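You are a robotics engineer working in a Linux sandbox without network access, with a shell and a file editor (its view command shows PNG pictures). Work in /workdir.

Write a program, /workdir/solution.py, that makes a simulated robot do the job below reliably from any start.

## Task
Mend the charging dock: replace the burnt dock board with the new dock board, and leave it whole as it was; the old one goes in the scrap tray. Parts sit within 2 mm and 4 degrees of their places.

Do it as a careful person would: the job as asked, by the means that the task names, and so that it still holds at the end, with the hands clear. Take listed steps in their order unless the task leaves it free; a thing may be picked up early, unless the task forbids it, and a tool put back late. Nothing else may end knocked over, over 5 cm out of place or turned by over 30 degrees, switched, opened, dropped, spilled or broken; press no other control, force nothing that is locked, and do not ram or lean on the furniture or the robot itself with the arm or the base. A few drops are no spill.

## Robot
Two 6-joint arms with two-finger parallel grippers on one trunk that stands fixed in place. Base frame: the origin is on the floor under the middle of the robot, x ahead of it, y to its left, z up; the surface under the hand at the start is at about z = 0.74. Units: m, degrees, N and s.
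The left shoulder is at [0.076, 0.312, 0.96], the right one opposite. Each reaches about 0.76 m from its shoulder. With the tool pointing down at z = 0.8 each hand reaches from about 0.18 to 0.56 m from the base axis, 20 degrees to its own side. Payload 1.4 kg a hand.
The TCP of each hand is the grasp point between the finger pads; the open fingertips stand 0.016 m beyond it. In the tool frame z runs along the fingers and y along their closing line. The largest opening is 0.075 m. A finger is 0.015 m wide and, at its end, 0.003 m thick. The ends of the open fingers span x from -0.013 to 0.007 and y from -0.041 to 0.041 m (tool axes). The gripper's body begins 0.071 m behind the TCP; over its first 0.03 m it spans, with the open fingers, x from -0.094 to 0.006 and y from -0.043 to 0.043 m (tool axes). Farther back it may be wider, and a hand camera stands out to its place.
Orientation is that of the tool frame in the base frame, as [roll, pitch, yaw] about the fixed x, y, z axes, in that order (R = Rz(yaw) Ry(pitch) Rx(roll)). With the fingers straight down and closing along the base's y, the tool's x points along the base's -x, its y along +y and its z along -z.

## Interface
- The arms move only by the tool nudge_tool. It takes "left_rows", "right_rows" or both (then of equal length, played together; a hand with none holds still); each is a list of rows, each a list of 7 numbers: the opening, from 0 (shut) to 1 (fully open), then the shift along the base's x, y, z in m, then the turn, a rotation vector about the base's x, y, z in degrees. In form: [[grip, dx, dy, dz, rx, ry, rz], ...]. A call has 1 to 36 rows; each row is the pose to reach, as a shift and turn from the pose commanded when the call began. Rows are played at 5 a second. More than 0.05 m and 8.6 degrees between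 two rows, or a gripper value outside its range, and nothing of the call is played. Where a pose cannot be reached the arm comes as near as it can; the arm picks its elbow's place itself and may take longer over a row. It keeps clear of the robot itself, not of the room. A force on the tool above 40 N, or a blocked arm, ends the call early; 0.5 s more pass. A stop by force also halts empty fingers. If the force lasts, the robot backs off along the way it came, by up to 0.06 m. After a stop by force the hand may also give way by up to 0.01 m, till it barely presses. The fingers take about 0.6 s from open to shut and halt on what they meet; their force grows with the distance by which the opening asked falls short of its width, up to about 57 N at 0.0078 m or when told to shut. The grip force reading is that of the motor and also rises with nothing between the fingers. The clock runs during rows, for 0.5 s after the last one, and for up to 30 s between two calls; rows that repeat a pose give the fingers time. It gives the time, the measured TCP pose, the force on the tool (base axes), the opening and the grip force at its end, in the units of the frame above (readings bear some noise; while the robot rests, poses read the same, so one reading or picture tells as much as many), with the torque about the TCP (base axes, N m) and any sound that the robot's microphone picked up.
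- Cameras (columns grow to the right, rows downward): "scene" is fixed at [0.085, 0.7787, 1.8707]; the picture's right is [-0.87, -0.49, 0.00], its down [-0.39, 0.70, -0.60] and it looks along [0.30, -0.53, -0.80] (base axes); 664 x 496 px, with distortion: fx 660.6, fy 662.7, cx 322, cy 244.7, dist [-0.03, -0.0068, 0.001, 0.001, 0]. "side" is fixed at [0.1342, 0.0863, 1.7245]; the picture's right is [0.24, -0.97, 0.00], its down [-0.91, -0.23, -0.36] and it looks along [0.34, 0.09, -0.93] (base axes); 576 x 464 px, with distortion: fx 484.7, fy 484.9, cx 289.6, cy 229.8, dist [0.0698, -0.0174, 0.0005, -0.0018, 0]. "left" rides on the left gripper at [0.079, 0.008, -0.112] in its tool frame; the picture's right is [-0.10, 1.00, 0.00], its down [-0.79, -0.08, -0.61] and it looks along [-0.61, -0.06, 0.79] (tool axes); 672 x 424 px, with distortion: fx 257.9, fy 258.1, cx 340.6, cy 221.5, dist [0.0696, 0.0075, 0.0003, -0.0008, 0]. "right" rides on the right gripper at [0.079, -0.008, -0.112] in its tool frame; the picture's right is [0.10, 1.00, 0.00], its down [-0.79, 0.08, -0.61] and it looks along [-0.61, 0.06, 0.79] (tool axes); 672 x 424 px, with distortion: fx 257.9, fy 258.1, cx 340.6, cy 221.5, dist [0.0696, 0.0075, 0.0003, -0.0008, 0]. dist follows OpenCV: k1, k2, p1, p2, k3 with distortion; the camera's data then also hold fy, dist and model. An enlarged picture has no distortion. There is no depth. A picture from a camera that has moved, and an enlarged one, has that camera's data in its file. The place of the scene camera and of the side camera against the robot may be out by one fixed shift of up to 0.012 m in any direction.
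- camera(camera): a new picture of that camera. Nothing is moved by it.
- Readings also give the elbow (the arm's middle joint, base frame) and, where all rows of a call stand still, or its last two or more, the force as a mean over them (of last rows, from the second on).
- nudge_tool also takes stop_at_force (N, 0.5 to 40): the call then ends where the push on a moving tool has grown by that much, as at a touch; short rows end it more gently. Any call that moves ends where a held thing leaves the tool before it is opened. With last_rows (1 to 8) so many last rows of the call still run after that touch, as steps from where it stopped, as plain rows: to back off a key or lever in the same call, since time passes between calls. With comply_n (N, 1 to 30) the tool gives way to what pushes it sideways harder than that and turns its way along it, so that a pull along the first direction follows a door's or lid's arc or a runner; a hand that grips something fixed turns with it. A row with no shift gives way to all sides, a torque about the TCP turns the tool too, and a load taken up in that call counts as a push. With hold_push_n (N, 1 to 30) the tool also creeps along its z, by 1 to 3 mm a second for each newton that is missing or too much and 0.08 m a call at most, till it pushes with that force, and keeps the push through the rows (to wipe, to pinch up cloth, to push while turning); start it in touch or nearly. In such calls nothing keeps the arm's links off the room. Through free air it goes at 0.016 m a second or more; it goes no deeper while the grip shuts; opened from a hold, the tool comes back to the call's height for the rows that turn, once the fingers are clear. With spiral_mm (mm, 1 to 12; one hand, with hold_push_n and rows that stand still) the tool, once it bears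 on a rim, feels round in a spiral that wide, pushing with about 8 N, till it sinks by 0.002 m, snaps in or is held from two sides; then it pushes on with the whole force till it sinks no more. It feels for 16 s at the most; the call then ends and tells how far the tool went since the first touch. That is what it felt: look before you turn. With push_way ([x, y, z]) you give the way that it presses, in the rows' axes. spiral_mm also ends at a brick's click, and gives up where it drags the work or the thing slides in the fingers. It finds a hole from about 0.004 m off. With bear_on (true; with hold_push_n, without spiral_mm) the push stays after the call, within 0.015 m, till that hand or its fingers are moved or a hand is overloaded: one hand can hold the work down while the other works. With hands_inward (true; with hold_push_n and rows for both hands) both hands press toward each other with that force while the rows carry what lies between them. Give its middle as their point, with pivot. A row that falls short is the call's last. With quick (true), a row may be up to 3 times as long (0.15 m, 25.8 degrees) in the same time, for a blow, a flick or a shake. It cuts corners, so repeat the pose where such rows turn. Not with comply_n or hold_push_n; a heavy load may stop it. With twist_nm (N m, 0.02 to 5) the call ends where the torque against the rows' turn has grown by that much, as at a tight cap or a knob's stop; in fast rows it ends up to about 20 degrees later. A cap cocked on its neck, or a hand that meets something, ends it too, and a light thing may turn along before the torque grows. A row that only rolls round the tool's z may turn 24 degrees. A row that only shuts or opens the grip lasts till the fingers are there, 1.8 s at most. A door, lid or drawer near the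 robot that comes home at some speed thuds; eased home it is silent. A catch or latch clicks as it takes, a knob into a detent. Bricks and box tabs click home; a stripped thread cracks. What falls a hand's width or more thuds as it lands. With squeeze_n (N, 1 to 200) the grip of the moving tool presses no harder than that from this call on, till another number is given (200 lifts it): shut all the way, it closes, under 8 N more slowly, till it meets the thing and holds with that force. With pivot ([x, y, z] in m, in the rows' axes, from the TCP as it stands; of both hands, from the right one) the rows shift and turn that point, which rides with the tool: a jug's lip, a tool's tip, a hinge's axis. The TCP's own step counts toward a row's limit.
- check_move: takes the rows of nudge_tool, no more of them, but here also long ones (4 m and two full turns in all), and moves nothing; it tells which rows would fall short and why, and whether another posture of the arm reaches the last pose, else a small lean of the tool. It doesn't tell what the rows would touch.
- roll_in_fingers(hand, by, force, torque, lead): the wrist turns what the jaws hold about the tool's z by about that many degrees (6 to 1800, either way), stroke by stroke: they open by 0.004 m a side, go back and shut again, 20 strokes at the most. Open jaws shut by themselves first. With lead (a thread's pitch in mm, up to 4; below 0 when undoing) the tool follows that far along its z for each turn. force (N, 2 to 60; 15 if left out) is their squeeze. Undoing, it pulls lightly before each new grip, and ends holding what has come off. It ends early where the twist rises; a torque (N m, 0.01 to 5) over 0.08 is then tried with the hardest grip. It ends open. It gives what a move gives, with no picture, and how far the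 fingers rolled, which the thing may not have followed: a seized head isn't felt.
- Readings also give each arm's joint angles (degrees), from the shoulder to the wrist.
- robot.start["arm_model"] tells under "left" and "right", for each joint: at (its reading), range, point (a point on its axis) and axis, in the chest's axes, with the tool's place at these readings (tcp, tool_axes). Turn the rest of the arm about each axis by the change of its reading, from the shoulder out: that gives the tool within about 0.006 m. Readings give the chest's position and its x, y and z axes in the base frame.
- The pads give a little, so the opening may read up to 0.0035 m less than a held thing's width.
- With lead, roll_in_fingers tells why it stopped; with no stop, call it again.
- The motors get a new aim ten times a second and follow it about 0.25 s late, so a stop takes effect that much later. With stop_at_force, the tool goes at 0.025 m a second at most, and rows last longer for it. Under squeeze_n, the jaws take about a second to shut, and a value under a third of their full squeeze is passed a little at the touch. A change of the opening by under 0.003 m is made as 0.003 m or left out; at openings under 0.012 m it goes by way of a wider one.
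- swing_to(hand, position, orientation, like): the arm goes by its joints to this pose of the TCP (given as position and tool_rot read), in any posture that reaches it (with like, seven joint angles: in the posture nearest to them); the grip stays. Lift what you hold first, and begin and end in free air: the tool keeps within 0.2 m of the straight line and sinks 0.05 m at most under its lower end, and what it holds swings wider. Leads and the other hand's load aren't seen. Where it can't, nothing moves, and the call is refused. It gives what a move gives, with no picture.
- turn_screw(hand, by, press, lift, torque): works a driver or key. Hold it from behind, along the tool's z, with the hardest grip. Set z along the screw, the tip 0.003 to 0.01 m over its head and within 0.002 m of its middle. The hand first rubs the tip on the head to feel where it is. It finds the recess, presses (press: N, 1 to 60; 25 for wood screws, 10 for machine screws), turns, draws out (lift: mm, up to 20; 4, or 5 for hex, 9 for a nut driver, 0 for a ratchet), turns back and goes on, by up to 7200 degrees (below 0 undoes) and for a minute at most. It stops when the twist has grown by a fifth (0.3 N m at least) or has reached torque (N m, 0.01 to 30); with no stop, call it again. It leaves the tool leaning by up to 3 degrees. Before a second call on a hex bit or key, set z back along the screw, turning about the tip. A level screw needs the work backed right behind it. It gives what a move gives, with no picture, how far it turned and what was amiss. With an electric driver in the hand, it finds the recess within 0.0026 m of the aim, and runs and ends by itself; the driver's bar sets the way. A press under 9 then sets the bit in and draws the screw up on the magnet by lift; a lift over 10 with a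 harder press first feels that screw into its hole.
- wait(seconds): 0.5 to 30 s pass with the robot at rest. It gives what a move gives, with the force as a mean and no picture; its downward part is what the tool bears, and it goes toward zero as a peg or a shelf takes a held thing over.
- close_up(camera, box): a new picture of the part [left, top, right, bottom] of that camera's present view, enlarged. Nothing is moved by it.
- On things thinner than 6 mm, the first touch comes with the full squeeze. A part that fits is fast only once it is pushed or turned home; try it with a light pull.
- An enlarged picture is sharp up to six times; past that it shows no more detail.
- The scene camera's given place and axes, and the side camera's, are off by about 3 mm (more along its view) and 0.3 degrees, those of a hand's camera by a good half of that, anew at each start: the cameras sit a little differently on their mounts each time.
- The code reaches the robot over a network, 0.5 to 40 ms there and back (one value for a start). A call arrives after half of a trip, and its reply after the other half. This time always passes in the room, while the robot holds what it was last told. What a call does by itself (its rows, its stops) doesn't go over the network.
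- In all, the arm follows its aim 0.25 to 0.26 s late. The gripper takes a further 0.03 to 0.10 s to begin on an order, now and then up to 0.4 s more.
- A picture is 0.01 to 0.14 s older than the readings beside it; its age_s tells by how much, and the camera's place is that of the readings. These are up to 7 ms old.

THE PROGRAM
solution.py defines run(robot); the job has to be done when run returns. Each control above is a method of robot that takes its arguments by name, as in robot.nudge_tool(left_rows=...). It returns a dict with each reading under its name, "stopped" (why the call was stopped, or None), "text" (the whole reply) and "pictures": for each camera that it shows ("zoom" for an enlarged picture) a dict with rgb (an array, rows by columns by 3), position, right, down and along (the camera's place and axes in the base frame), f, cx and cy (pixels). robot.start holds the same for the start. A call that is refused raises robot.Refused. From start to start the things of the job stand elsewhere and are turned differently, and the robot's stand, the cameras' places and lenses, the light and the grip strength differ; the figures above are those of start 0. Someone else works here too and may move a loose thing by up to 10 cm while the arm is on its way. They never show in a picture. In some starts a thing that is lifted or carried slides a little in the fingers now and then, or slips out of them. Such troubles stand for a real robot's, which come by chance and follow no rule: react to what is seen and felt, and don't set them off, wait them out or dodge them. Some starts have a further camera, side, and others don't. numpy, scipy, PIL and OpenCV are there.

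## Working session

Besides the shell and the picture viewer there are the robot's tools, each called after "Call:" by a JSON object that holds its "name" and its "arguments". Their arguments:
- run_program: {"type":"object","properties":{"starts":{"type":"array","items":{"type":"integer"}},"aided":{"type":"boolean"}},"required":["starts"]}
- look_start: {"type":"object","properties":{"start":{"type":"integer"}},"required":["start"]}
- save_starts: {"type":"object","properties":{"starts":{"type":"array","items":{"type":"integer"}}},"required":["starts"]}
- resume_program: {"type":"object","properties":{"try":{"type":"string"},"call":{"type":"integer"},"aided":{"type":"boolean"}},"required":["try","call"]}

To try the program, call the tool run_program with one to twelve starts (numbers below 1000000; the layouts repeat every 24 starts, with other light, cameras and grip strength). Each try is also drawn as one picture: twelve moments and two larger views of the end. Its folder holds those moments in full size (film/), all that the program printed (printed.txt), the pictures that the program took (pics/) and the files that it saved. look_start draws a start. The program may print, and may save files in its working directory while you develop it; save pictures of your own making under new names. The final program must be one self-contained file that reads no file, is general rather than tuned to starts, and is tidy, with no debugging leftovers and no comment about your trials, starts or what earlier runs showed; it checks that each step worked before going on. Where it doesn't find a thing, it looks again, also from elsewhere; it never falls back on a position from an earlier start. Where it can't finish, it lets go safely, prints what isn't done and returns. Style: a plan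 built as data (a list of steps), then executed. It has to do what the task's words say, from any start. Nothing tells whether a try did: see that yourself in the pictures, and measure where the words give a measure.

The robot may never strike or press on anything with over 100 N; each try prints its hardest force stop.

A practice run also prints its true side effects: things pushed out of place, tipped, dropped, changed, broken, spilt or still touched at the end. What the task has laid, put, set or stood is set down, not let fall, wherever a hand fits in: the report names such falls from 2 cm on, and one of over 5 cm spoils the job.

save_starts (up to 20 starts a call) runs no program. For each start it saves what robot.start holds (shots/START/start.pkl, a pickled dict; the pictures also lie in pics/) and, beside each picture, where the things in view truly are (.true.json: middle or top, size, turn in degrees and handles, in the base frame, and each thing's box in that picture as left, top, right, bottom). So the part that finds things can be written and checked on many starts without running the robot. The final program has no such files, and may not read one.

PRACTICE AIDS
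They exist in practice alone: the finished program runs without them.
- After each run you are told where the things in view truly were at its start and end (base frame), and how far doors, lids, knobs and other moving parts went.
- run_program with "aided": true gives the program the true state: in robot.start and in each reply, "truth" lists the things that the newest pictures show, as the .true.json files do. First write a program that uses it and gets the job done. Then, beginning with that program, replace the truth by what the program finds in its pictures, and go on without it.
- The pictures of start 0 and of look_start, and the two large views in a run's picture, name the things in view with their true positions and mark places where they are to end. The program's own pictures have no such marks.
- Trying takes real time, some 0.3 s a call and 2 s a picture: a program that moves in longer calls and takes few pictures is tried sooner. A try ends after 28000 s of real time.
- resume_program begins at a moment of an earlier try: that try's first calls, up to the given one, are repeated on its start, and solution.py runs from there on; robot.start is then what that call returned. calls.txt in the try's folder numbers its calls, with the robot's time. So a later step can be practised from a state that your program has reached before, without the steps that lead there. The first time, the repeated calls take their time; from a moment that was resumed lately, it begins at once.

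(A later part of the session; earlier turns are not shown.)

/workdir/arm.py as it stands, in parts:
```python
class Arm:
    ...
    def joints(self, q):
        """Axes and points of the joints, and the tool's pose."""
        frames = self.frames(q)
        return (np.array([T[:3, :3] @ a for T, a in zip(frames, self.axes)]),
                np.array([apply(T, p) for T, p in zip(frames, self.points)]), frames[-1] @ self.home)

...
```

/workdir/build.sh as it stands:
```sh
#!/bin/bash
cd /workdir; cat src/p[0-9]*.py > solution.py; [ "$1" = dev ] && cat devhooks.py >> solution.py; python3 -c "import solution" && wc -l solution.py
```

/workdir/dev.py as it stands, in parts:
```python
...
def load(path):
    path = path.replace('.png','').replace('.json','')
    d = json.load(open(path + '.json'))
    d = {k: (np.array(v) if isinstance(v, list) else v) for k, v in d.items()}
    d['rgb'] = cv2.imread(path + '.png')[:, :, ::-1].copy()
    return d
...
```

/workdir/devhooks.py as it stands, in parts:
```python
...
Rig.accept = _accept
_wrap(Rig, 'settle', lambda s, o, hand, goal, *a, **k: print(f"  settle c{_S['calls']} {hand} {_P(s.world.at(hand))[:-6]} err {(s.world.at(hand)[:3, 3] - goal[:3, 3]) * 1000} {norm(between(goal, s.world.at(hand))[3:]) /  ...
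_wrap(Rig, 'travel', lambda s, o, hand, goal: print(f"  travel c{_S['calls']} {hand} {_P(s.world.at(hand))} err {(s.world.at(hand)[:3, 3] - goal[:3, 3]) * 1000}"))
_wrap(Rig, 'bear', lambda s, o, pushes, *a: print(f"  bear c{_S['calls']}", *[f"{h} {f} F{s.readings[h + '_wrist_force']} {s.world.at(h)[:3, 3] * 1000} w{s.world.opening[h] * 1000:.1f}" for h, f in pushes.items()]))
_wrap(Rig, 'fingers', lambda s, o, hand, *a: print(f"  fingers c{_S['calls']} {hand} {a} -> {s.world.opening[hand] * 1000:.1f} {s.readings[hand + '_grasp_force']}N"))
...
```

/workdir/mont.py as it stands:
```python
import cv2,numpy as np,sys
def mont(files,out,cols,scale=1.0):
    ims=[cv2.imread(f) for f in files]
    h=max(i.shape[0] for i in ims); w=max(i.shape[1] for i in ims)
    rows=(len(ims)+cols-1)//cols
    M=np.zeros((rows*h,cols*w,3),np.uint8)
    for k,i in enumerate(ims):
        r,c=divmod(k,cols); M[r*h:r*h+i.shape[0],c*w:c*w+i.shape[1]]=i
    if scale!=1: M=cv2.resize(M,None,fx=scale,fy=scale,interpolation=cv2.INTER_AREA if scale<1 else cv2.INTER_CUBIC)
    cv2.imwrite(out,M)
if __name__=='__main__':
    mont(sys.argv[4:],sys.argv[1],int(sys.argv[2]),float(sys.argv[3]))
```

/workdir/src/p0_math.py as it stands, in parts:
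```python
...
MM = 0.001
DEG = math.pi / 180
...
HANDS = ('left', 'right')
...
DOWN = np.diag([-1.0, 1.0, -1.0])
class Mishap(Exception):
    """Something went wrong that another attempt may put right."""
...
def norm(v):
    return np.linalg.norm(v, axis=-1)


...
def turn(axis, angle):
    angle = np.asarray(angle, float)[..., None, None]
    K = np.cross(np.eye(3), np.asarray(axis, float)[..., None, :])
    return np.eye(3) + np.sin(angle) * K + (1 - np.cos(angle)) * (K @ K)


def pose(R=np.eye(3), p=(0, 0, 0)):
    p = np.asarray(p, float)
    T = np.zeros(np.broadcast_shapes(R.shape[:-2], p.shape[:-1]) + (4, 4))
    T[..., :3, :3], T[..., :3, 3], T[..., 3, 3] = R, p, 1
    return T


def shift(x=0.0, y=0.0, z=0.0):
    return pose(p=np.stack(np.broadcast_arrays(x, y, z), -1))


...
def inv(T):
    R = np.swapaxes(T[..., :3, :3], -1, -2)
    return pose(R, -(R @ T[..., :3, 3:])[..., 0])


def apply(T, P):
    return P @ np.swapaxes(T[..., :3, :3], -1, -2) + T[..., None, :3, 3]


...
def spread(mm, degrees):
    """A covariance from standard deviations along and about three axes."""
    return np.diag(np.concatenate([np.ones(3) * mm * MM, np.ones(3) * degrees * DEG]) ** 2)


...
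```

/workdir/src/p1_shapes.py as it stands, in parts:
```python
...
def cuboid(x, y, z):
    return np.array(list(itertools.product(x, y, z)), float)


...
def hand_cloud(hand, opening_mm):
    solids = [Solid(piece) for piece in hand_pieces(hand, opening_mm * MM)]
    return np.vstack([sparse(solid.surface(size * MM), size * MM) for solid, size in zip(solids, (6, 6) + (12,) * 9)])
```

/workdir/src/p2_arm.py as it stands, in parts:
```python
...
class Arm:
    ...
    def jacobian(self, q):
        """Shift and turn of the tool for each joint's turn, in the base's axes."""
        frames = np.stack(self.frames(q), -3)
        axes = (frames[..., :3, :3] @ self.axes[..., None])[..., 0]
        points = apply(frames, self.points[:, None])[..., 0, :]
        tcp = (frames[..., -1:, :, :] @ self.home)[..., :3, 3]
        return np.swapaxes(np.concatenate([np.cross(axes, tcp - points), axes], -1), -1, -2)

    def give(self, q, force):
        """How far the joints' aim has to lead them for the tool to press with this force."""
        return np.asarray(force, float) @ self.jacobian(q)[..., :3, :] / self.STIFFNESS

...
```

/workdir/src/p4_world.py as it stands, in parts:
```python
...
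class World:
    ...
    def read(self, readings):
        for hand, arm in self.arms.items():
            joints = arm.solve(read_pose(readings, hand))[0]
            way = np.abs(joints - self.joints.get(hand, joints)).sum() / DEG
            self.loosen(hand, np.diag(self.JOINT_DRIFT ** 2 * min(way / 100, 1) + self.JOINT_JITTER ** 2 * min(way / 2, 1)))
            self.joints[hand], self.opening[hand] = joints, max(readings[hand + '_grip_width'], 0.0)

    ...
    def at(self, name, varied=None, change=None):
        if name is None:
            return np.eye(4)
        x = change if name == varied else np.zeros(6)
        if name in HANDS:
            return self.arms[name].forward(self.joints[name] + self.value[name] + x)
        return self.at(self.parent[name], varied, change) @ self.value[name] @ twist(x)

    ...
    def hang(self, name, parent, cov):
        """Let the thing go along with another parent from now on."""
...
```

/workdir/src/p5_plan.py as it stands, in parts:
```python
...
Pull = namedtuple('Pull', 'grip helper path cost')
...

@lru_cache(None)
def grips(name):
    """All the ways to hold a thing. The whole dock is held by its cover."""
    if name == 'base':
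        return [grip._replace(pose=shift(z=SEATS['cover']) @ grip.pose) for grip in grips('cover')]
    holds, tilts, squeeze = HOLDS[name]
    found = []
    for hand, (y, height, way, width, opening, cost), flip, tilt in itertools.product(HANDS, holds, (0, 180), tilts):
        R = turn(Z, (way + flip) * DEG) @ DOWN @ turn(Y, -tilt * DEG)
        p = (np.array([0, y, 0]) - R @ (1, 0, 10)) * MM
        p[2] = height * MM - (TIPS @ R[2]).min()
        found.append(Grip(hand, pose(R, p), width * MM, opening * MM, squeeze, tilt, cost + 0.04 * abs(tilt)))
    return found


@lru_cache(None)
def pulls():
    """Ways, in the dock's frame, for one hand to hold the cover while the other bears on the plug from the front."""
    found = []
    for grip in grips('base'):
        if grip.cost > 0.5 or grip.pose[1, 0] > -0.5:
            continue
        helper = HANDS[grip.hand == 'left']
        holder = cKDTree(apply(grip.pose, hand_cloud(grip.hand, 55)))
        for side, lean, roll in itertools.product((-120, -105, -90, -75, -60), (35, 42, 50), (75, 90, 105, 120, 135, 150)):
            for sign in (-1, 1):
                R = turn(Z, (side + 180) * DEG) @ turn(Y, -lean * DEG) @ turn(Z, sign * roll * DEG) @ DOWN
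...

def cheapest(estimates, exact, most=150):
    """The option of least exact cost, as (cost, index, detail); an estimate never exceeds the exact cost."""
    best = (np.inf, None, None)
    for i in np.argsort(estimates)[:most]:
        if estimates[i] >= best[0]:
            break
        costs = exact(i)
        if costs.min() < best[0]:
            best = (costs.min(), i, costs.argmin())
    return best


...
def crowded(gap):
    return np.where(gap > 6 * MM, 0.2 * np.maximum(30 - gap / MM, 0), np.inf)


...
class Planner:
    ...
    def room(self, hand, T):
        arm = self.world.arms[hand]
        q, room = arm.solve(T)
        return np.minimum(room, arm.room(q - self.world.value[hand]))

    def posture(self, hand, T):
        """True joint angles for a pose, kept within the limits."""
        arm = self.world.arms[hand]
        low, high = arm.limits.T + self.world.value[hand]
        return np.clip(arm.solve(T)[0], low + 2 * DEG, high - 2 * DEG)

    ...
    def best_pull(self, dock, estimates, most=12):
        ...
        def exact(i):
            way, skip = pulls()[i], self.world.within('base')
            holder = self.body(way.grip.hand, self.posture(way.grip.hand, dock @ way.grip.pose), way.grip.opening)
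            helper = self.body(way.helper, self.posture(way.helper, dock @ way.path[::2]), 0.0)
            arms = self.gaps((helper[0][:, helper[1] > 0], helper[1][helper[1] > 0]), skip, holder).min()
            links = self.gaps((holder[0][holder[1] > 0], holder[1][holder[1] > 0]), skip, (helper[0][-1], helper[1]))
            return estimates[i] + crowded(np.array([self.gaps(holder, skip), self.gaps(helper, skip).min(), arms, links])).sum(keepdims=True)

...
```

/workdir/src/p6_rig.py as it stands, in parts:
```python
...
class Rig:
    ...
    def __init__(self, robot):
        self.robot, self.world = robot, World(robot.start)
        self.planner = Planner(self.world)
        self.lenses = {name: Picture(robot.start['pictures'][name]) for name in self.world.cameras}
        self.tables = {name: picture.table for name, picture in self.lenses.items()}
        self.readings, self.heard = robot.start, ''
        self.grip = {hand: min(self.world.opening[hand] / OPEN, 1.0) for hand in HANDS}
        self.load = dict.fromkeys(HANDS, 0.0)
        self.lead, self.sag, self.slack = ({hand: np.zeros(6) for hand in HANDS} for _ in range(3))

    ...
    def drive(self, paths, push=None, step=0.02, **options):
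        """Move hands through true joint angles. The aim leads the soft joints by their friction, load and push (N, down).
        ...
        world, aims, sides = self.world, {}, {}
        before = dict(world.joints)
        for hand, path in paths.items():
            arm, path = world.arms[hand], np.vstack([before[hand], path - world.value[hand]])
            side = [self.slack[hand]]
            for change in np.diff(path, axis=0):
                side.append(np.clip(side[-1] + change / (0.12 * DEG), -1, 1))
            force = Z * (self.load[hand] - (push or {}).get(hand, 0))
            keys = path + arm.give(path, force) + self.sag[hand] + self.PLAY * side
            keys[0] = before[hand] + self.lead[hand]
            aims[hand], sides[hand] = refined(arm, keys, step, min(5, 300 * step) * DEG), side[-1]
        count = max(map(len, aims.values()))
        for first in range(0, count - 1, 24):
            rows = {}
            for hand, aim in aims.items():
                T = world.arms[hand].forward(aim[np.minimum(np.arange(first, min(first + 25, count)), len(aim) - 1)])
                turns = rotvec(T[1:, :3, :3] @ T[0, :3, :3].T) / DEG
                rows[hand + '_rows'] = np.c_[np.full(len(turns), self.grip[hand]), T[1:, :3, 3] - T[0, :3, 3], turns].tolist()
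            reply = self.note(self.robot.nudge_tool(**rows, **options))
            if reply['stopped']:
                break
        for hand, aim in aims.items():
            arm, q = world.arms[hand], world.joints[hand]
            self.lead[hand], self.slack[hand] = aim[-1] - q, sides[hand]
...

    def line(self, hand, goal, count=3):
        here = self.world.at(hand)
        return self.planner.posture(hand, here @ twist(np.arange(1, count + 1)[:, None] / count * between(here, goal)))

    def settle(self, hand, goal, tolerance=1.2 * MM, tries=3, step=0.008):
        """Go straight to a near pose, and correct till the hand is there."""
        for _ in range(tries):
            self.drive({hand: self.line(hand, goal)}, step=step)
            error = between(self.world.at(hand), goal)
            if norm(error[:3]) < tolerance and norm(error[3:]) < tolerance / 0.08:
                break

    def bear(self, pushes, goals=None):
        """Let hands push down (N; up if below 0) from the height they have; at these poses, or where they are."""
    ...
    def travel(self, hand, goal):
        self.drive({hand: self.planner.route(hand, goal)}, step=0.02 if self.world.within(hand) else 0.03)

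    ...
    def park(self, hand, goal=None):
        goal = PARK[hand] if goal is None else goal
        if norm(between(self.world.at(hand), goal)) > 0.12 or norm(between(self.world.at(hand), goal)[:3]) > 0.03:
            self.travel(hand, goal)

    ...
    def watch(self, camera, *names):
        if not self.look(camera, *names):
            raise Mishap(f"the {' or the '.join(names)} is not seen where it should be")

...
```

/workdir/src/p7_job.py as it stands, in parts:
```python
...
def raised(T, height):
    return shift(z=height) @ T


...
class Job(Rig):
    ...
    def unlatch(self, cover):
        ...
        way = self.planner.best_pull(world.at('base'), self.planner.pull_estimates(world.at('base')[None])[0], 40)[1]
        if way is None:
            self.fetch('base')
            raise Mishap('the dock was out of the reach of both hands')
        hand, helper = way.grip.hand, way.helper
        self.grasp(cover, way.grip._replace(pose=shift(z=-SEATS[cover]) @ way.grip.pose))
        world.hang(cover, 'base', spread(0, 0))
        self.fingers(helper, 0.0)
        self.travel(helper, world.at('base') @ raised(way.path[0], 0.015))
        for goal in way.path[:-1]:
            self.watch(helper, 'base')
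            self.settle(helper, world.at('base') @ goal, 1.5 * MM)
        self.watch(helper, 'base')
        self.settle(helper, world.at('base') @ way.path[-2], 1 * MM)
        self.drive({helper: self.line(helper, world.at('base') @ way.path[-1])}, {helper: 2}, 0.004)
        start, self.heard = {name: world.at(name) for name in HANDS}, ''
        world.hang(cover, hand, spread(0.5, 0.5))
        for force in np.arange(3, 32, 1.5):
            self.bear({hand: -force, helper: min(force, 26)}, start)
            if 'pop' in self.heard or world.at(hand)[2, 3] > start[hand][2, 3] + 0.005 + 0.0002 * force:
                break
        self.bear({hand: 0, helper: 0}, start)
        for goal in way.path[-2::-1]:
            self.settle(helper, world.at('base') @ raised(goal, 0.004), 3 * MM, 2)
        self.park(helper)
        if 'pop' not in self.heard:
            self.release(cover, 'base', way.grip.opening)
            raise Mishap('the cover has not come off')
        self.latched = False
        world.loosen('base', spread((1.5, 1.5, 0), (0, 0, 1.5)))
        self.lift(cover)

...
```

```bash
cd /workdir && python3 - <<'EOF'
import re
def sub(f, a, b, n=1):
    s=open(f).read(); assert s.count(a)>=1, (f,a); open(f,'w').write(s.replace(a,b) if n==0 else s.replace(a,b,n))
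def between_(f, a, b, new):
    s=open(f).read(); i=s.index(a); j=s.index(b,i); open(f,'w').write(s[:i]+new+s[j:])
sub('src/p2_arm.py','''        """How far the joints' aim has to lead them for the tool to press with this force."""
        return np.asarray(force, float) @ self.jacobian(q)[..., :3, :] / self.STIFFNESS''',
'''        """How far the joints' aim has to lead them for the tool to press with this force, or force and torque."""
        return np.asarray(force, float) @ self.jacobian(q)[..., :len(force), :] / self.STIFFNESS''')
between_('src/p5_plan.py','@lru_cache(None)\ndef pulls','def cheapest','''@lru_cache(None)
def pulls():
    """Ways, in the dock's frame, for one hand to hold the cover while the other bears on the plug.

    The helper's shut fingers lean in from the front and wedge between the plug's top and the cover's back rest.
    """
    approach = np.array([(0, -60, 24), (0, -25, 13), (0, -9, 8), (0, -1, 5), (0, 0, 0)]) * MM
    found = []
    for grip in grips('base'):
        if grip.cost > 0.5 or grip.pose[1, 0] > -0.5:
            continue
        helper = HANDS[grip.hand == 'left']
        holder = cKDTree(apply(grip.pose, hand_cloud(grip.hand, 55)))
        for lean, cant, yaw, flip in itertools.product((36, 42, 48), (-18, -9, 0, 9, 18), (-10, 0, 10), (0, 180)):
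            R = turn(Z, yaw * DEG) @ turn(Y, cant * DEG) @ turn(X, lean * DEG) @ turn(Z, flip * DEG) @ DOWN
            end = cuboid((-4.5, 7), (-3, 3), (16,)) @ R.T
            edge = end[np.argsort(end @ R[:, 1] * R[2, 1])[:2]].mean(0)
            path = pose(R, np.array([-edge[0], 3.5 - end[:, 1].max(), 31.7 + 0.06 * abs(cant) + 0.07 * abs(yaw) - edge[2]]) * MM + approach)
            gap = holder.query(apply(path[2:], hand_cloud(helper, 0)))[0].min()
            if gap > 6 * MM:
                cost = grip.cost + 0.25 * max(0, 14 - gap / MM) + 0.04 * (lean - 36) + 0.03 * abs(cant) + 0.07 * abs(yaw)
                found.append(Pull(grip, helper, path, cost))
    return found


''')
sub('src/p5_plan.py','''    def posture(self, hand, T):''','''    def weakness(self, hand, T, force):
        """The cost of the aim passing a joint's limit when the tool is to press upward with this force."""
        arm = self.world.arms[hand]
        q = self.posture(hand, T) - self.world.value[hand]
        return 0.3 * max(3 - arm.room(q + arm.give(q, Z * force)), 0)

    def posture(self, hand, T):''')
sub('src/p5_plan.py','''            return estimates[i] + crowded(''','''            weak = self.weakness(way.grip.hand, dock @ way.grip.pose, 26) + self.weakness(way.helper, dock @ way.path[-1], -26)
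            return estimates[i] + weak + crowded(''')
sub('src/p6_rig.py','''self.lead, self.sag, self.slack = ({hand: np.zeros(6) for hand in HANDS} for _ in range(3))''','''self.lead, self.slack = ({hand: np.zeros(6) for hand in HANDS} for _ in range(2))''')
sub('src/p6_rig.py','''            keys = path + arm.give(path, force) + self.sag[hand] + self.PLAY * side
''','''            keys = np.clip(path + arm.give(path, force) + self.PLAY * side, arm.limits[:, 0] + DEG, arm.limits[:, 1] - DEG)
''')
between_('src/p6_rig.py',"        for hand, aim in aims.items():\n            arm, q = world.arms[hand], world.joints[hand]","    def line(",'''        trouble = reply['stopped'] and f"a move was stopped ({reply['stopped']})"
        for hand, aim in aims.items():
            arm, q = world.arms[hand], world.joints[hand]
            rest = arm.give(q, Z * self.load[hand])
            felt = -arm.give(q, np.r_[reply[hand + '_wrist_force'], reply[hand + '_ft_torque']])
            self.lead[hand], self.slack[hand] = aim[-1] - q, sides[hand]
            self.felt = felt, self.lead[hand].copy(), rest
            if reply['stopped'] or np.abs(self.lead[hand] - felt).max() > 3 * DEG:
                self.lead[hand] = felt
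            if push is None and np.abs(felt - rest).max() < 2 * DEG:
                spare, moved = self.lead[hand] - rest, np.abs(q - before[hand]) > 0.2 * DEG
                self.slack[hand] = np.where(moved, sides[hand], np.clip(spare / self.PLAY, -1, 1))
                self.lead[hand] -= 0.6 * (spare - self.PLAY * self.slack[hand])
            elif push is None and norm(self.force(hand)) > 9:
                trouble = trouble or f'the {hand} hand has met something'
        if trouble:
            raise Mishap(trouble)

    def force(self, hand):
        """The force on a hand, apart from its load."""
        return self.readings[hand + '_wrist_force'] + Z * self.load[hand]

''')
between_('src/p7_job.py',"        self.travel(helper, world.at('base') @ raised(way.path[0], 0.015))","        self.park(helper)\n",'''        self.travel(helper, world.at('base') @ raised(way.path[0], 0.015))
        for goal in way.path[:-1]:
            self.watch(helper, 'base')
            self.settle(helper, world.at('base') @ goal, 1.5 * MM)
        self.watch(helper, 'base')
        self.settle(helper, world.at('base') @ way.path[-2], 1 * MM)
        for depth in (-4 * MM, 2.5 * MM):
            self.drive({helper: self.line(helper, world.at('base') @ shift(0, 1.5 * MM, -depth) @ way.path[-1])}, {helper: 0}, 0.004)
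        start, self.heard = {name: world.at(name) for name in HANDS}, ''
        self.bear({helper: 4}, start)
        self.watch(helper, 'base')
        print('TIP', (inv(world.at('base')) @ world.at(helper) @ inv(way.path[-1]))[:3, 3] * 1000, (inv(world.at('base')) @ world.at(helper) - way.path[-1])[:3, 3] * 1000)
        world.hang(cover, hand, spread(0.5, 0.5))
        for force in np.arange(3, 32, 1.5):
            self.bear({hand: -force, helper: min(force + 2, 26)}, start)
            if 'pop' in self.heard or world.at(hand)[2, 3] > start[hand][2, 3] + 0.005 + 0.0002 * force:
                break
        self.bear({hand: 0, helper: 0}, start)
        higher = max(world.at(helper)[2, 3] - start[helper][2, 3], 0) + 0.003
        for goal in way.path[-2::-1]:
            self.settle(helper, world.at('base') @ raised(goal, higher), 3 * MM, 2)
''')
sub('devhooks.py',''' sag{s.sag[hand] / DEG}''',''' lead{s.felt[1] / DEG} d{(s.felt[0] - s.felt[1]) / DEG}''')
sub('devhooks.py','''for h, f in pushes.items()]))''','''for h, f in pushes.items()], 'd', (s.felt[0] - s.felt[1]) / DEG))''')
EOF
./build.sh dev && timeout 500 python3 t11.py 11 0 2 3 7 21 2>&1 | cut -c1-330
```

```text
1774 solution.py
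314 0.934518575668335
11 leaf 0.84 (0.79,-0.08,-87) None None
11 (0.43,0.14,-69) 1.8 -> (0.43,0.14,-69) 1.8 pull 1.8 l0 n32 2s |cover l0(0.32,0.31,-60) |weigh l0(0.26,-0.09,-60) |burnt l0(0.44,-0.03,-30) r0 |new b l16(0.44,-0.03,60) l0 |weigh l0 |cover l0 |base l0(0.43,0.14,-69)
0 leaf 0.84 (0.79,0.06,-98) None None
0 (0.55,0.07,-50) inf -> (0.38,-0.06,-50) 4.4 pull 1.7 l0 n150 7s |base l-12(0.38,-0.06,-50) |cover r0(0.26,-0.15,-60) |weigh l8(0.54,0.15,-60) |burnt r0 |new b l0 |weigh l8 |cover r0 |base l-12(0.55,0.07,-50)
2 leaf 0.92 (0.73,0.10,-81) [0.727, 0.097, 0.873] -83.0
2 (0.48,0.03,-97) inf -> (0.46,0.00,-130) 3.4 pull 2.2 r8 n150 7s |base l16(0.46,0.00,-130) |cover r0(0.32,-0.15,-150) |weigh l0(0.34,0.21,-120) |burnt r0 |new b l8 |weigh l0 |cover r0 |base l16(0.48,0.03,-97)
3 leaf 0.8 (0.92,0.12,-96) None None
3 (0.51,0.10,-67) 13.8 -> (0.38,-0.06,-50) 3.3 pull 1.7 l0 n150 6s |base l8(0.38,-0.06,-50) |cover r0(0.26,-0.15,-60) |weigh r0(0.46,-0.23,-60) |burnt l0(0.52,0.19,-60) l45 |new b l45(0.52,0.19,-60) l0 |weigh r0 |cover r0 |base l8(0.51,0.10,-67)
7 leaf 0.85 (0.86,0.16,-90) None None
7 (0.54,0.18,-55) 9.5 -> (0.44,0.22,-50) 2.3 pull 1.2 l0 n28 2s |base l8(0.44,0.22,-50) |cover l0(0.46,0.39,-30) |weigh l0(0.26,0.23,-60) |burnt l0(0.40,-0.07,-150) r-12 |new b l39(0.54,0.27,60) l0 |weigh l0 |cover l0 |base l8(0.54,0.18,-55)
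21 leaf 0.93 (0.84,-0.06,-96) None None
21 (0.49,-0.09,-74) inf -> (0.42,0.06,-60) 4.1 pull 1.2 l0 n132 5s |base r16(0.42,0.06,-60) |cover l0(0.28,0.21,-60) |weigh r8(0.52,-0.11,-60) |burnt r0 |new b l0 |weigh r8 |cover l0 |base r16(0.49,-0.09,-74)
```

Call:
{"name": "run_program", "arguments": {"starts": [11], "aided": true}}

```text
start 11: the program ran to its end; ended at 116 s after 95 calls; force stops 0; side effects: none; picture: runs/017_start11/film.png
truly, at the start (base frame, m): dock base middle [0.431, 0.141, 0.75], turned -69.0 degrees; new dock board middle [0.564, 0.145, 0.754], turned 123.0 degrees; dock cover middle [0.431, 0.141, 0.781], turned -69.0 degrees; burnt dock board middle [0.431, 0.141, 0.759], turned -69.0 degrees; dock scrap top [0.525, -0.22, 0.744], turned -93.0 degrees; rubber stamp middle [0.325, 0.05, 0.779], turned -86.0 degrees; board rest middle [0.505, 0.27, 0.747], turned -86.0 degrees; scrap tray middle [0.525, -0.22, 0.754], turned -93.0 degrees
truly, at the end (base frame, m): dock base middle [0.442, 0.139, 0.75], turned -70.0 degrees; new dock board middle [0.564, 0.145, 0.754], turned 123.0 degrees; dock cover middle [0.442, 0.139, 0.781], turned -70.0 degrees; burnt dock board middle [0.441, 0.139, 0.759], turned -70.0 degrees; dock scrap top [0.525, -0.22, 0.744], turned -93.0 degrees; board rest middle [0.505, 0.27, 0.747], turned -86.0 degrees; rubber stamp middle [0.325, 0.05, 0.779], turned -86.0 degrees; scrap tray middle [0.525, -0.22, 0.754], turned -93.0 degrees; leaflet middle [0.785, -0.076, 0.873], turned -89.0 degrees
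d [-0.2  0.2 -0.2  0.   0.5 -0.7]
  bear c77 left -24.0 F[1.8, 1.1, -22.5] [449.3 151.1 804.8] w55.1 right 26.0 F[-3.9, -4.9, 28.2] [425.9 154.3 765.5] w0.0 d [ 0.2 -0.2  0.5 -4.4 -2.  -1.1]
  bear c78 left -25.5 F[0.8, 1.4, -24.3] [449.8 151.2 804.8] w55.1 right 26 F[-1.8, -0.2, 27.7] [426.5 154.  766.4] w0.0 d [-0.4  0.8 -0.7  2.8  1.3  0.6]
  bear c79 left -27.0 F[0.5, 1.0, -25.3] [449.9 151.1 805.3] w55.1 right 26 F[-0.8, 0.9, 27.6] [426.3 154.  767. ] w0.0 d [-0.3  1.4 -0.4  3.8  1.5  0.7]
  bear c80 left -28.5 F[1.8, 0.7, -24.6] [449.8 150.9 805.5] w55.1 right 26 F[-1.4, -1.3, 26.0] [426.8 156.5 771.5] w0.0 d [ 0.2 -0.3 -0.4 -0.1  1.1  0.6]
  bear c81 left -30.0 F[1.5, 1.4, -26.4] [449.7 150.9 806.1] w55.1 right 26 F[-0.8, 0.4, 24.2] [427.2 156.3 771.9] w0.0 d [-0.2 -0.3 -0.2  0.8  2.2  0.7]
  bear c82 left -31.5 F[3.7, 0.3, -28.3] [450.  150.7 808.1] w55.1 right 26 F[-2.2, -1.6, 23.7] [427.7 156.7 772.8] w0.0 d [-0.1 -0.9 -0.5 -1.6  1.7 -0.2]
  bear c84 left 0 F[0.4, -0.5, -1.0] [454.6 149.9 804.6] w55.1 right 0 F[-0.8, -1.1, 0.2] [433.  157.6 783.8] w0.0 d [-0.1  0.3 -2.3  0.6  0.5  0.5]
  settle c86 right (427,152,57.3 y-69.3 t err [-1.9  2.5  0.8] 0.6 F[0.5, -1.1, 0.6] lead[-0.1 -0.3  0.5 -0.5  0.2 -0.5] d[ 0.5  0.4 -0.5 -0.1 -1.4  0.6]
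  settle c87 right (421,148,58.5 y-69.3 t err [-0.7  0.7 -1. ] 0.5 F[1.4, 1.1, -0.4] lead[ 0.1  0.  -0.7  0.8  0.5  0.3] d[ 0.1  0.   0.9  0.7 -0.4 -0.1]
  settle c88 right (407,143,64.6 y-69.7 t err [-0.1  1.8  0.2] 0.6 F[0.9, 1.8, -0.9] lead[ 0.  -0.4  0.3  0.4 -0.   0. ] d[-0.2  0.3 -0.1  1.5  1.5  0.1]
  settle c89 right (373,131,75.9 y-69.5 t err [-0.5  1.4  0.4] 0.3 F[0.0, 1.3, -0.5] lead[ 0.1 -0.4  0.6 -0.4  0.4 -0. ] d[-0.4  0.4 -0.5  1.4  0.5  0.4]
  travel c91 right (249,-331,231.0 y-155.1 t179.7) err [-0.7 -0.9  1. ]
  bear c92 left 0 F[-2.0, 0.2, -2.6] [456.6 148.8 804.8] w55.1 d [-0.1 -1.3 -0.8 -3.   0.1 -0.2]
  fingers c93 left (0.075,) -> 75.1 0.1N
  settle c95 left (465,146,106.1 y-159.9 t err [ 1.9 -0.2  1.9] 0.7 F[1.6, -1.2, -0.6] lead[ 0.1  0.2  0.1  0.6 -0.   0.2] d[-0.3 -0.2  0.2  2.   0.5 -0.5]
Traceback (most recent call last):
  File "solution.py", line 1771, in run
    try: _run(_Rec(robot))
         ~~~~^^^^^^^^^^^^^
  File "solution.py", line 1712, in run
    step.action(job, step.thing)
    ~~~~~~~~~~~^^^^^^^^^^^^^^^^^
  File "solution.py", line 1638, in unlatch
    raise Mishap('the cover has not come off')
<run_path>.Mishap: the cover has not come off
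calls 95 pics 30 time 147 cpu 20
```

```bash
cd /workdir && sed -n '/STEP pull/,$p' runs/017_start11/printed.txt | cut -c1-230 | head -60; python3 mont.py v/a.png 2 1.0 runs/017_start11/f029_base.jpg runs/017_start11/f030_base.jpg; ls runs/017_start11/film
```

```text
STEP pull the cover off
  fingers c27 left (0.075,) -> 75.1 0.1N
  travel c28 left (434,151,119.9 y-159.1 t179.3) err [-2.   0.9 -0.4]
  see#21 c29 left base ok q0.74 s1.00 c0.92 inn [ 4.8 -3.9  1.2 -3.2  0.2 -0.9] sd [21.2 22.6  9.7  3.6  3.5  3.4] (437,145,0.1 y-69.3 t0.1) err [5.8 3.7 0.2] -0.3 tt0 
  see#21 c29 left cover ok q0.78 s1.00 c0.92 inn [ 0.   0.1 -0.  -0.1  0.2 -0. ] sd [0.7 0.7 0.3 0.4 0.4 1. ] (437,145,10.3 y-69.3 t0.2) err [6.2 3.6 0.1] -0.3 tt0 [ 0.   0.1 -0.  -0.   0.1 -0. ]
  settle c31 left (448,147,98.8 y-159.5 t err [ 1.4 -1.1 -1.4] 0.4 F[-3.0, 1.0, 0.1] lead[-0.3  0.1 -0.1  0.3 -0.1  0. ] d[ 0.2 -0.3 -0.5 -4.3  0.3  0.6]
  see#22 c32 left base ok q0.73 s1.00 c0.93 inn [-0.4  0.2  0.6 -0.   0.1 -0. ] sd [2.2 2.4 1.2 0.5 0.5 0.4] (437,144,0.1 y-69.3 t0.1) err [6.4 3.5 0.2] -0.3 tt0 
  see#22 c32 left cover ok q0.76 s1.00 c0.94 inn [-0.  0.  0. -0.  0. -0.] sd [0.3 0.3 0.3 0.2 0.3 0.4] (438,144,10.3 y-69.3 t0.2) err [6.7 3.4 0.1] -0.3 tt0 [ 0.   0.1 -0.  -0.   0.1 -0. ]
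  settle c34 left (459,144,82.2 y-159.1 t err [11.3 -3.8  1.9] 3.1 F[0.0, 0.1, -0.1] lead[0.4 0.8 0.1 2.5 0.9 0.2] d[-0.4 -0.9 -0.1 -2.5 -1.   0. ]
  see#23 c35 left base ok q0.74 s1.00 c0.92 inn [ 1.  -0.1 -0.1 -0.  -0.1  0. ] sd [2.2 2.4 1.2 0.5 0.4 0.4] (438,145,0.1 y-69.3 t0.1) err [6.6 3.5 0.2] -0.3 tt0 
  see#23 c35 left cover ok q0.78 s1.00 c0.92 inn [ 0.   0.  -0.  -0.   0.1  0. ] sd [0.3 0.3 0.3 0.2 0.2 0.3] (438,145,10.3 y-69.3 t0.2) err [6.8 3.6 0.1] -0.3 tt0 [ 0.   0.1 -0.  -0.   0.1 -0. ]
  settle c37 left (450,148,62.1 y-159.4 t err [ 2.  -0.7 -0.2] 0.5 F[-2.4, 0.9, 0.4] lead[ 0.2  0.3 -0.2  0.7  0.3  0.2] d[-0.2 -0.5 -0.3 -4.1 -0.4  0.1]
  see#24 c38 left cover ok q0.83 s0.94 c0.85 inn [-0.5 -0.7  0.  -0.2  0.1 -0. ] sd [1.6 1.8 1.  0.4 0.4 0.4] (438,145,10.3 y-69.3 t0.2) err [6.9 3.5 0.1] -0.3 tt0 [ 0.   0.1 -0.  -0.1  0.1 -0. ]
  settle c41 left (446,149,61.8 y-159.5 t err [-2.   0.7 -0.5] 0.5 F[-2.2, 0.5, -0.2] lead[-0.1 -0.4 -0.3 -0.5 -0.1 -0. ] d[-0.   0.  -0.2 -2.7  0.3  0.4]
  fingers c42 left (0.0, 200) -> 55.1 52.2N
  fingers c43 right (0.0,) -> 0.0 37.4N
  travel c45 right (372,123,82.9 y-69.5 t135.5) err [ 1.3 -1.9 -1.9]
  see#25 c46 right base ok q0.77 s0.79 c0.66 inn [25.4  2.9 -0.7 -2.7 -4.1 -0.4] sd [20.5 15.5 17.8  3.6  4.2  3. ] (439,146,0.1 y-69.6 t0.1) err [8.4 4.9 0.2] -0.6 tt0 
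  settle c48 right (373,126,70.1 y-69.5 t err [ 0.3 -0.7  0.3] 0.2 F[0.0, 0.4, 0.2] lead[ 0.2  0.   0.1  0.   0.1 -0.1] d[-0.3  0.1 -0.   0.4  0.   0.1]
  see#26 c49 right base ok q0.76 s0.58 c0.65 inn [-2.1 -0.6  0.6 -0.  -0.1  0.2] sd [2.  1.5 1.8 0.5 0.5 0.4] (439,146,0.1 y-69.6 t0.1) err [8.5 5.2 0.2] -0.6 tt0 
  settle c50 right (405,140,58.0 y-69.4 t err [ 0.1  0.1 -0.7] 0.2 F[1.6, 2.5, -0.2] lead[-0.1  0.2 -0.1  0.2 -0.  -0.1] d[-0.   0.   0.7  2.7  0.6  0.7]
  see#27 c51 right base ok q0.76 s0.58 c0.62 inn [-0.2  0.7 -0.1 -0.2  0.1 -0.1] sd [2.7 2.1 2.3 0.6 0.6 0.4] (440,147,0.1 y-69.7 t0.1) err [8.7 5.8 0.2] -0.7 tt0 
  settle c52 right (419,145,53.3 y-69.5 t err [-1.3 -0.4 -0.4] 0.2 F[0.1, 0.2, 0.6] lead[-0.2  0.5 -0.7  0.3 -0.1 -0.2] d[ 0.2 -0.3  0.8 -0.  -0.2  0.3]
  see#28 c53 right base ok q0.75 s0.56 c0.62 inn [-0.6 -0.1 -0.6 -0.1  0.1 -0.1] sd [1.9 1.5 1.7 0.4 0.5 0.4] (440,147,0.1 y-69.6 t0.1) err [9.  6.3 0.2] -0.6 tt0 
  settle c54 right (429,148,50.9 y-69.4 t err [ 0.4 -0.4  0.2] 0.2 F[-0.6, -1.4, 0.4] lead[-0.1  0.4 -0.3  0.2 -0.2  0.1] d[ 0.3 -0.4  0.1 -1.7 -0.5 -0.1]
  see#29 c55 right base ok q0.70 s0.55 c0.62 inn [-1.   0.3  0.1 -0.   0.1 -0. ] sd [1.6 1.3 1.5 0.4 0.5 0.3] (440,148,0.1 y-69.6 t0.1) err [9.3 6.8 0.2] -0.6 tt0 
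  settle c58 right (429,149,50.7 y-69.6 t err [ 0.3 -0.1 -0. ] 0.2 F[-0.3, -1.8, 0.9] lead[ 0.  -0.6  0.7 -0.4 -0.3 -0.2] d[ 0.4  0.7 -0.8 -1.  -1.2 -0. ]
  bear c61 right 4 F[-1.8, -4.4, 3.8] [425.  162.5 775.2] w0.0 d [ 1.  -0.5 -1.2 -5.2 -3.  -1.2]
  see#30 c62 right base ok q0.62 s0.65 c0.60 inn [-0.2 -1.7 -1.6 -0.5 -0.1 -0.1] sd [2.5 1.9 2.2 0.5 0.6 0.4] (441,148,0.1 y-69.5 t0.1) err [8.7 6.3 0.2] -0.5 tt0 
TIP [-15.5   1.2  -9.3] [-13.4   1.5  -9. ]
  bear c63 left -3.0 F[1.4, -0.9, -2.4] [448.3 151.3 802.6] w55.1 right 5.0 F[-0.7, 2.5, 5.2] [428.9 159.9 776.9] w0.0 d [-0.8  0.1  0.3  1.3  1.3  0.4]
  bear c64 left -4.5 F[0.4, -0.7, -4.4] [447.9 150.7 802.6] w55.1 right 6.5 F[0.2, 3.3, 8.2] [428.7 159.9 776.9] w0.0 d [-0.7  0.9  0.9  3.1  0.5  0.7]
  bear c65 left -6.0 F[-0.1, -0.7, -4.8] [447.9 150.6 802.7] w55.1 right 8.0 F[0.3, 0.7, 7.0] [427.3 161.7 776.7] w0.0 d [ 0.2  0.1 -1.1  0.6  0.6  0.3]
  bear c66 left -7.5 F[-0.4, 1.4, -5.8] [448.1 150.9 802.9] w55.1 right 9.5 F[-1.1, -3.2, 7.9] [427.8 161.1 775.7] w0.0 d [ 0.7 -0.5 -1.2 -4.4 -0.4 -0.6]
  bear c67 left -9.0 F[0.0, -0.5, -8.7] [448.  150.3 803. ] w55.1 right 11.0 F[-0.5, 1.6, 10.9] [427.9 158.6 775.4] w0.0 d [-0.5  0.6  0.   1.8  1.4 -0.4]
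  bear c68 left -10.5 F[0.9, -0.7, -10.3] [448.2 150.5 803.3] w55.1 right 12.5 F[-1.7, 1.9, 13.9] [427.8 158.3 775.3] w0.0 d [-1.   1.   0.3  2.2  0.7 -0.3]
  bear c69 left -12.0 F[1.7, -0.4, -10.6] [448.1 150.3 803.4] w55.1 right 14.0 F[-1.3, 1.1, 15.2] [427.8 157.7 775. ] w0.0 d [-0.7  0.7  0.2  1.9  0.4 -0.6]
  bear c70 left -13.5 F[0.7, -1.1, -12.2] [448.2 150.1 803.6] w55.1 right 15.5 F[-0.8, 1.0, 17.1] [427.8 157.4 774.9] w0.0 d [-0.6  0.9 -0.5  3.   0.4 -0.3]
  bear c71 left -15.0 F[0.6, 0.5, -13.1] [448.4 150.5 803.7] w55.1 right 17.0 F[-0.6, 0.4, 17.1] [427.3 158.9 774.7] w0.0 d [-0.3  0.4  0.   0.8  0.9  0.1]
  bear c72 left -16.5 F[1.6, -0.8, -14.2] [448.9 151.4 804. ] w55.1 right 18.5 F[-1.9, -0.5, 19.3] [427.1 158.4 774.2] w0.0 d [-0.4  0.   0.6 -0.7  0.5 -0.4]
  bear c73 left -18.0 F[0.8, 0.6, -16.4] [448.5 150.4 803.9] w55.1 right 20.0 F[-1.1, -1.9, 20.9] [427. 158. 774.] w0.0 d [ 0.3 -0.4  0.6 -1.5 -0.5 -0.5]
  bear c74 left -19.5 F[1.9, 0.2, -16.3] [448.7 150.5 804.1] w55.1 right 21.5 F[-2.2, -2.2, 22.8] [426.6 157.4 772.8] w0.0 d [ 0.  -0.   0.1 -1.5 -0.5 -0.3]
  bear c75 left -21.0 F[0.0, 1.8, -21.2] [449.  150.9 804.4] w55.1 right 23.0 F[-2.4, -1.5, 24.2] [426.8 156.6 771.7] w0.0 d [-0.3  0.3 -0.5  0.3  0.3 -0.5]
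  bear c76 left -22.5 F[0.3, 1.4, -20.7] [449.1 150.9 804.6] w55.1 right 24.5 F[-2.1, -1.3, 25.5] [426.8 156.3 771.4] w0.0 d [-0.2  0.2 -0.2  0.   0.5 -0.7]
  bear c77 left -24.0 F[1.8, 1.1, -22.5] [449.3 151.1 804.8] w55.1 right 26.0 F[-3.9, -4.9, 28.2] [425.9 154.3 765.5] w0.0 d [ 0.2 -0.2  0.5 -4.4 -2.  -1.1]
  bear c78 left -25.5 F[0.8, 1.4, -24.3] [449.8 151.2 804.8] w55.1 right 26 F[-1.8, -0.2, 27.7] [426.5 154.  766.4] w0.0 d [-0.4  0.8 -0.7  2.8  1.3  0.6]
  bear c79 left -27.0 F[0.5, 1.0, -25.3] [449.9 151.1 805.3] w55.1 right 26 F[-0.8, 0.9, 27.6] [426.3 154.  767. ] w0.0 d [-0.3  1.4 -0.4  3.8  1.5  0.7]
  bear c80 left -28.5 F[1.8, 0.7, -24.6] [449.8 150.9 805.5] w55.1 right 26 F[-1.4, -1.3, 26.0] [426.8 156.5 771.5] w0.0 d [ 0.2 -0.3 -0.4 -0.1  1.1  0.6]
  bear c81 left -30.0 F[1.5, 1.4, -26.4] [449.7 150.9 806.1] w55.1 right 26 F[-0.8, 0.4, 24.2] [427.2 156.3 771.9] w0.0 d [-0.2 -0.3 -0.2  0.8  2.2  0.7]
  bear c82 left -31.5 F[3.7, 0.3, -28.3] [450.  150.7 808.1] w55.1 right 26 F[-2.2, -1.6, 23.7] [427.7 156.7 772.8] w0.0 d [-0.1 -0.9 -0.5 -1.6  1.7 -0.2]
  bear c84 left 0 F[0.4, -0.5, -1.0] [454.6 149.9 804.6] w55.1 right 0 F[-0.8, -1.1, 0.2] [433.  157.6 783.8] w0.0 d [-0.1  0.3 -2.3  0.6  0.5  0.5]
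  settle c86 right (427,152,57.3 y-69.3 t err [-1.9  2.5  0.8] 0.6 F[0.5, -1.1, 0.6] lead[-0.1 -0.3  0.5 -0.5  0.2 -0.5] d[ 0.5  0.4 -0.5 -0.1 -1.4  0.6]
  settle c87 right (421,148,58.5 y-69.3 t err [-0.7  0.7 -1. ] 0.5 F[1.4, 1.1, -0.4] lead[ 0.1  0.  -0.7  0.8  0.5  0.3] d[ 0.1  0.   0.9  0.7 -0.4 -0.1]
  settle c88 right (407,143,64.6 y-69.7 t err [-0.1  1.8  0.2] 0.6 F[0.9, 1.8, -0.9] lead[ 0.  -0.4  0.3  0.4 -0.   0. ] d[-0.2  0.3 -0.1  1.5  1.5  0.1]
  settle c89 right (373,131,75.9 y-69.5 t err [-0.5  1.4  0.4] 0.3 F[0.0, 1.3, -0.5] lead[ 0.1 -0.4  0.6 -0.4  0.4 -0. ] d[-0.4  0.4 -0.5  1.4  0.5  0.4]
  travel c91 right (249,-331,231.0 y-155.1 t179.7) err [-0.7 -0.9  1. ]
  bear c92 left 0 F[-2.0, 0.2, -2.6] [456.6 148.8 804.8] w55.1 d [-0.1 -1.3 -0.8 -3.   0.1 -0.2]
  fingers c93 left (0.075,) -> 75.1 0.1N
  settle c95 left (465,146,106.1 y-159.9 t err [ 1.9 -0.2  1.9] 0.7 F[1.6, -1.2, -0.6] lead[ 0.1  0.2  0.1  0.6 -0.   0.2] d[-0.3 -0.2  0.2  2.   0.5 -0.5]
Traceback (most recent call last):
00_0s.png
01_8s.png
02_17s.png
03_19s.png
04_28s.png
05_40s.png
06_56s.png
07_68s.png
08_79s.png
09_94s.png
10_109s.png
11_116s.png
```

View /workdir/v/a.png

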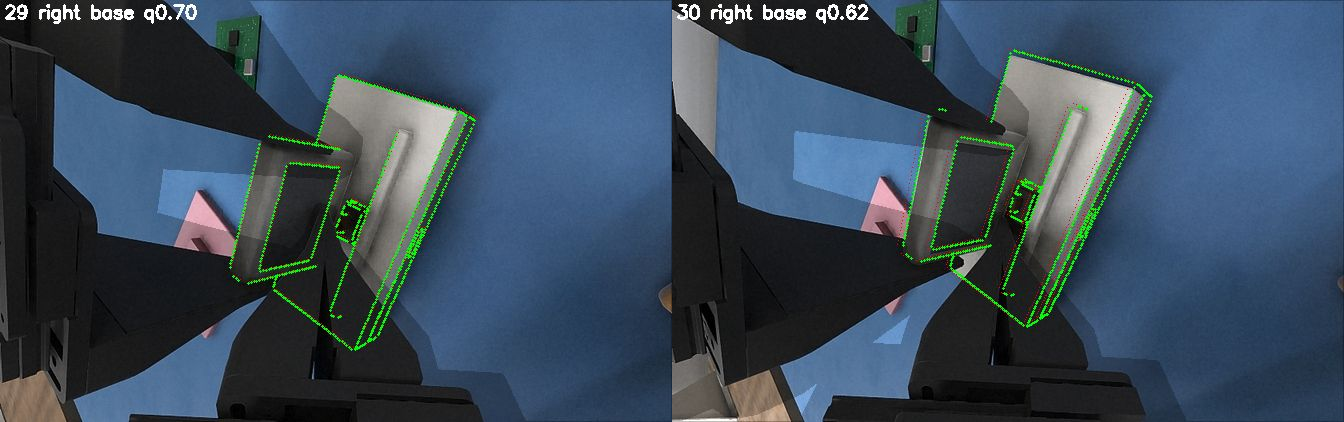

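```bash
cd /workdir && cat > ed.py <<'EOF'
def sub(f, a, b, n=1):
    f=f if '.' in f else __import__('glob').glob(f'/workdir/src/{f}_*.py')[0]
    s=open(f).read(); assert s.count(a)>=1, (f,a); open(f,'w').write(s.replace(a,b) if n==0 else s.replace(a,b,n))
def span(f, a, b, new):
    f=f if '.' in f else __import__('glob').glob(f'/workdir/src/{f}_*.py')[0]
    s=open(f).read(); i=s.index(a); j=s.index(b,i) if b else len(s); open(f,'w').write(s[:i]+new+s[j:])
EOF
python3 - <<'EOF'
from ed import *
sub('p2','''with this force, or force and torque."""
        return np.asarray(force, float) @ self.jacobian(q)[..., :len(force), :]''','''with this force."""
        return np.asarray(force, float) @ self.jacobian(q)[..., :3, :]''')
span('p6',"            rest = arm.give(q, Z * self.load[hand])\n","        if trouble:",'''            self.lead[hand], self.slack[hand] = aim[-1] - q, sides[hand]
            spare = self.lead[hand] - arm.give(q, Z * self.load[hand])
            if reply['stopped']:
                self.lead[hand] -= spare
            elif push is None and norm(self.force(hand)) > 9:
                trouble = f'the {hand} hand has met something'
            elif push is None:
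                moved = np.abs(q - before[hand]) > 0.2 * DEG
                self.slack[hand] = np.where(moved, sides[hand], np.clip(spare / self.PLAY, -1, 1))
                error = spare - self.PLAY * self.slack[hand]
                self.lead[hand] -= np.clip(np.abs(error).max() / (1.5 * DEG), 0.5, 1) * error
                self.dbg = error
''')
sub('devhooks.py',''' lead{s.felt[1] / DEG} d{(s.felt[0] - s.felt[1]) / DEG}''',''' e{s.dbg / DEG}''')
sub('devhooks.py',''', 'd', (s.felt[0] - s.felt[1]) / DEG))''','''))''')
EOF
./build.sh dev
```

```text
1774 solution.py
```

Call:
{"name": "run_program", "arguments": {"starts": [11], "aided": true}}

```text
start 11: the program ran to its end; ended at 192 s after 158 calls; force stops 0; side effects: dock burnt is still touched; picture: runs/018_start11/film.png
truly, at the start (base frame, m): dock base middle [0.431, 0.141, 0.75], turned -69.0 degrees; new dock board middle [0.564, 0.145, 0.754], turned 123.0 degrees; dock cover middle [0.431, 0.141, 0.781], turned -69.0 degrees; burnt dock board middle [0.431, 0.141, 0.759], turned -69.0 degrees; dock scrap top [0.525, -0.22, 0.744], turned -93.0 degrees; rubber stamp middle [0.325, 0.05, 0.779], turned -86.0 degrees; board rest middle [0.505, 0.27, 0.747], turned -86.0 degrees; scrap tray middle [0.525, -0.22, 0.754], turned -93.0 degrees
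truly, at the end (base frame, m): dock base middle [0.431, 0.142, 0.75], turned -69.0 degrees; new dock board middle [0.564, 0.145, 0.754], turned 123.0 degrees; steel weight middle [0.354, 0.404, 0.744], turned -60.0 degrees; dock cover middle [0.272, 0.225, 0.771], turned -90.0 degrees; burnt dock board middle [0.519, -0.222, 0.796], turned -78.0 degrees; dock scrap top [0.525, -0.22, 0.744], turned -93.0 degrees; scrap tray middle [0.525, -0.22, 0.754], turned -93.0 degrees; leaflet middle [0.785, -0.076, 0.873], turned -89.0 degrees; rubber stamp middle [0.325, 0.05, 0.779], turned -86.0 degrees; board rest middle [0.505, 0.27, 0.747], turned -86.0 degrees
 0.3] (440,-22,0.0 y-29.7 t0.1) err [12.6  9.7  0.3] 0.3 tt0 
  settle c149 right (439,-27,26.9 y150.3 t err [ 0.9 -0.5 -0.1] 0.1 F[-0.6, -0.3, 0.5] e[ 0.1 -0.2  0.3 -0.1  0.   0.1]
  see#59 c150 right burnt board ok q0.71 s0.76 c0.55 inn [ 0.3 -0.  -0.5 -0.2 -0.1 -0. ] sd [1.2 1.3 0.9 0.4 0.3 0.3] (440,-22,0.0 y-29.6 t0.1) err [12.8  9.8  0.3] 0.4 tt0 
  fingers c151 right (0.0, 35) -> 9.0 32.9N
  settle c152 right (439,-26,35.1 y150.5 t err [-0.   0.8 -0.5] 0.2 F[-0.2, 0.0, -1.1] e[ 0.  -0.5  0.7 -0.5  0.   0. ]
  settle c154 right (438,-28,47.0 y150.3 t err [-1.  -1.  -0.6] 0.2 F[0.7, 0.5, 0.6] e[ 0.   0.  -0.4  0.1  0.   0. ]
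  settle c155 right (438,-26,62.9 y150.4 t err [-0.2  0.4 -0.7] 0.1 F[0.4, -0.5, -0.9] e[ 0.  -0.2  0.2 -0.1  0.   0. ]
  see#60 c156 right burnt board ok q0.76 s0.64 c0.54 inn [ 0.2 -0.7  0.  -0.4  0.2 -0.1] sd [1.2 1.2 1.2 1.8 1.8 1.8] (439,-22,37.4 y-29.6 t0.6) err [12.6  9.7  0.6] 0.4 tt0 
  leg burnt board right tilt 0 w10 goal 1 (534,-214,3.9 y-78.3 t0.1) t206
  travel c157 right (532,-215,70.1 y102.1 t179.2) err [1.8 1.  2.6]
  see#61 c158 right burnt board NO q0.41 s0.67 c0.53 inn [-1.2 -0.3 -2.1 -1.2  0.9 -0.4] sd [1.  1.  1.1 2.  2.1 2. ] (536,-213,44.6 y-78.0 t0.6) err [16.6  8.7  2.9] 0.0 tt2 
  see#61 c158 right tray ok q0.83 s0.76 c0.83 inn [-2.2  7.4 -1.4  0.7 -0.1  0. ] sd [5.1 6.7 2.8 1.1 0.8 2. ] (536,-214,-0.1 y-93.1 t0.0) err [10.5  5.8 -0.1] -0.1 tt0 
Traceback (most recent call last):
  File "solution.py", line 1771, in run
    try: _run(_Rec(robot))
         ~~~~^^^^^^^^^^^^^
  File "solution.py", line 1712, in run
    step.action(job, step.thing)
    ~~~~~~~~~~~^^^^^^^^^^^^^^^^^
  File "solution.py", line 1653, in scrap
    self.carry(name, lambda: (flat(0, 0, np.arange(24) * math.pi / 12, 4 * MM), np.zeros(24)), 'tray')
    ~~~~~~~~~~^^^^^^^^^^^^^^^^^^^^^^^^^^^^^^^^^^^^^^^^^^^^^^^^^^^^^^^^^^^^^^^^^^^^^^^^^^^^^^^^^^^^^^^^
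  File "solution.py", line 1566, in carry
    return self.set_down(name, inv(world.at(parent)) @ place, grip.opening, parent)
           ~~~~~~~~~~~~~^^^^^^^^^^^^^^^^^^^^^^^^^^^^^^^^^^^^^^^^^^^^^^^^^^^^^^^^^^^
  File "solution.py", line 1501, in set_down
    self.watch(hand, name, *[parent] * bool(parent))
    ~~~~~~~~~~^^^^^^^^^^^^^^^^^^^^^^^^^^^^^^^^^^^^^^
  File "solution.py", line 1317, in watch
    raise Mishap(f"the {' or the '.join(names)} is not seen where it should be")
<run_path>.Mishap: the burnt board or the tray is not seen where it should be
calls 158 pics 61 time 210 cpu 40
```

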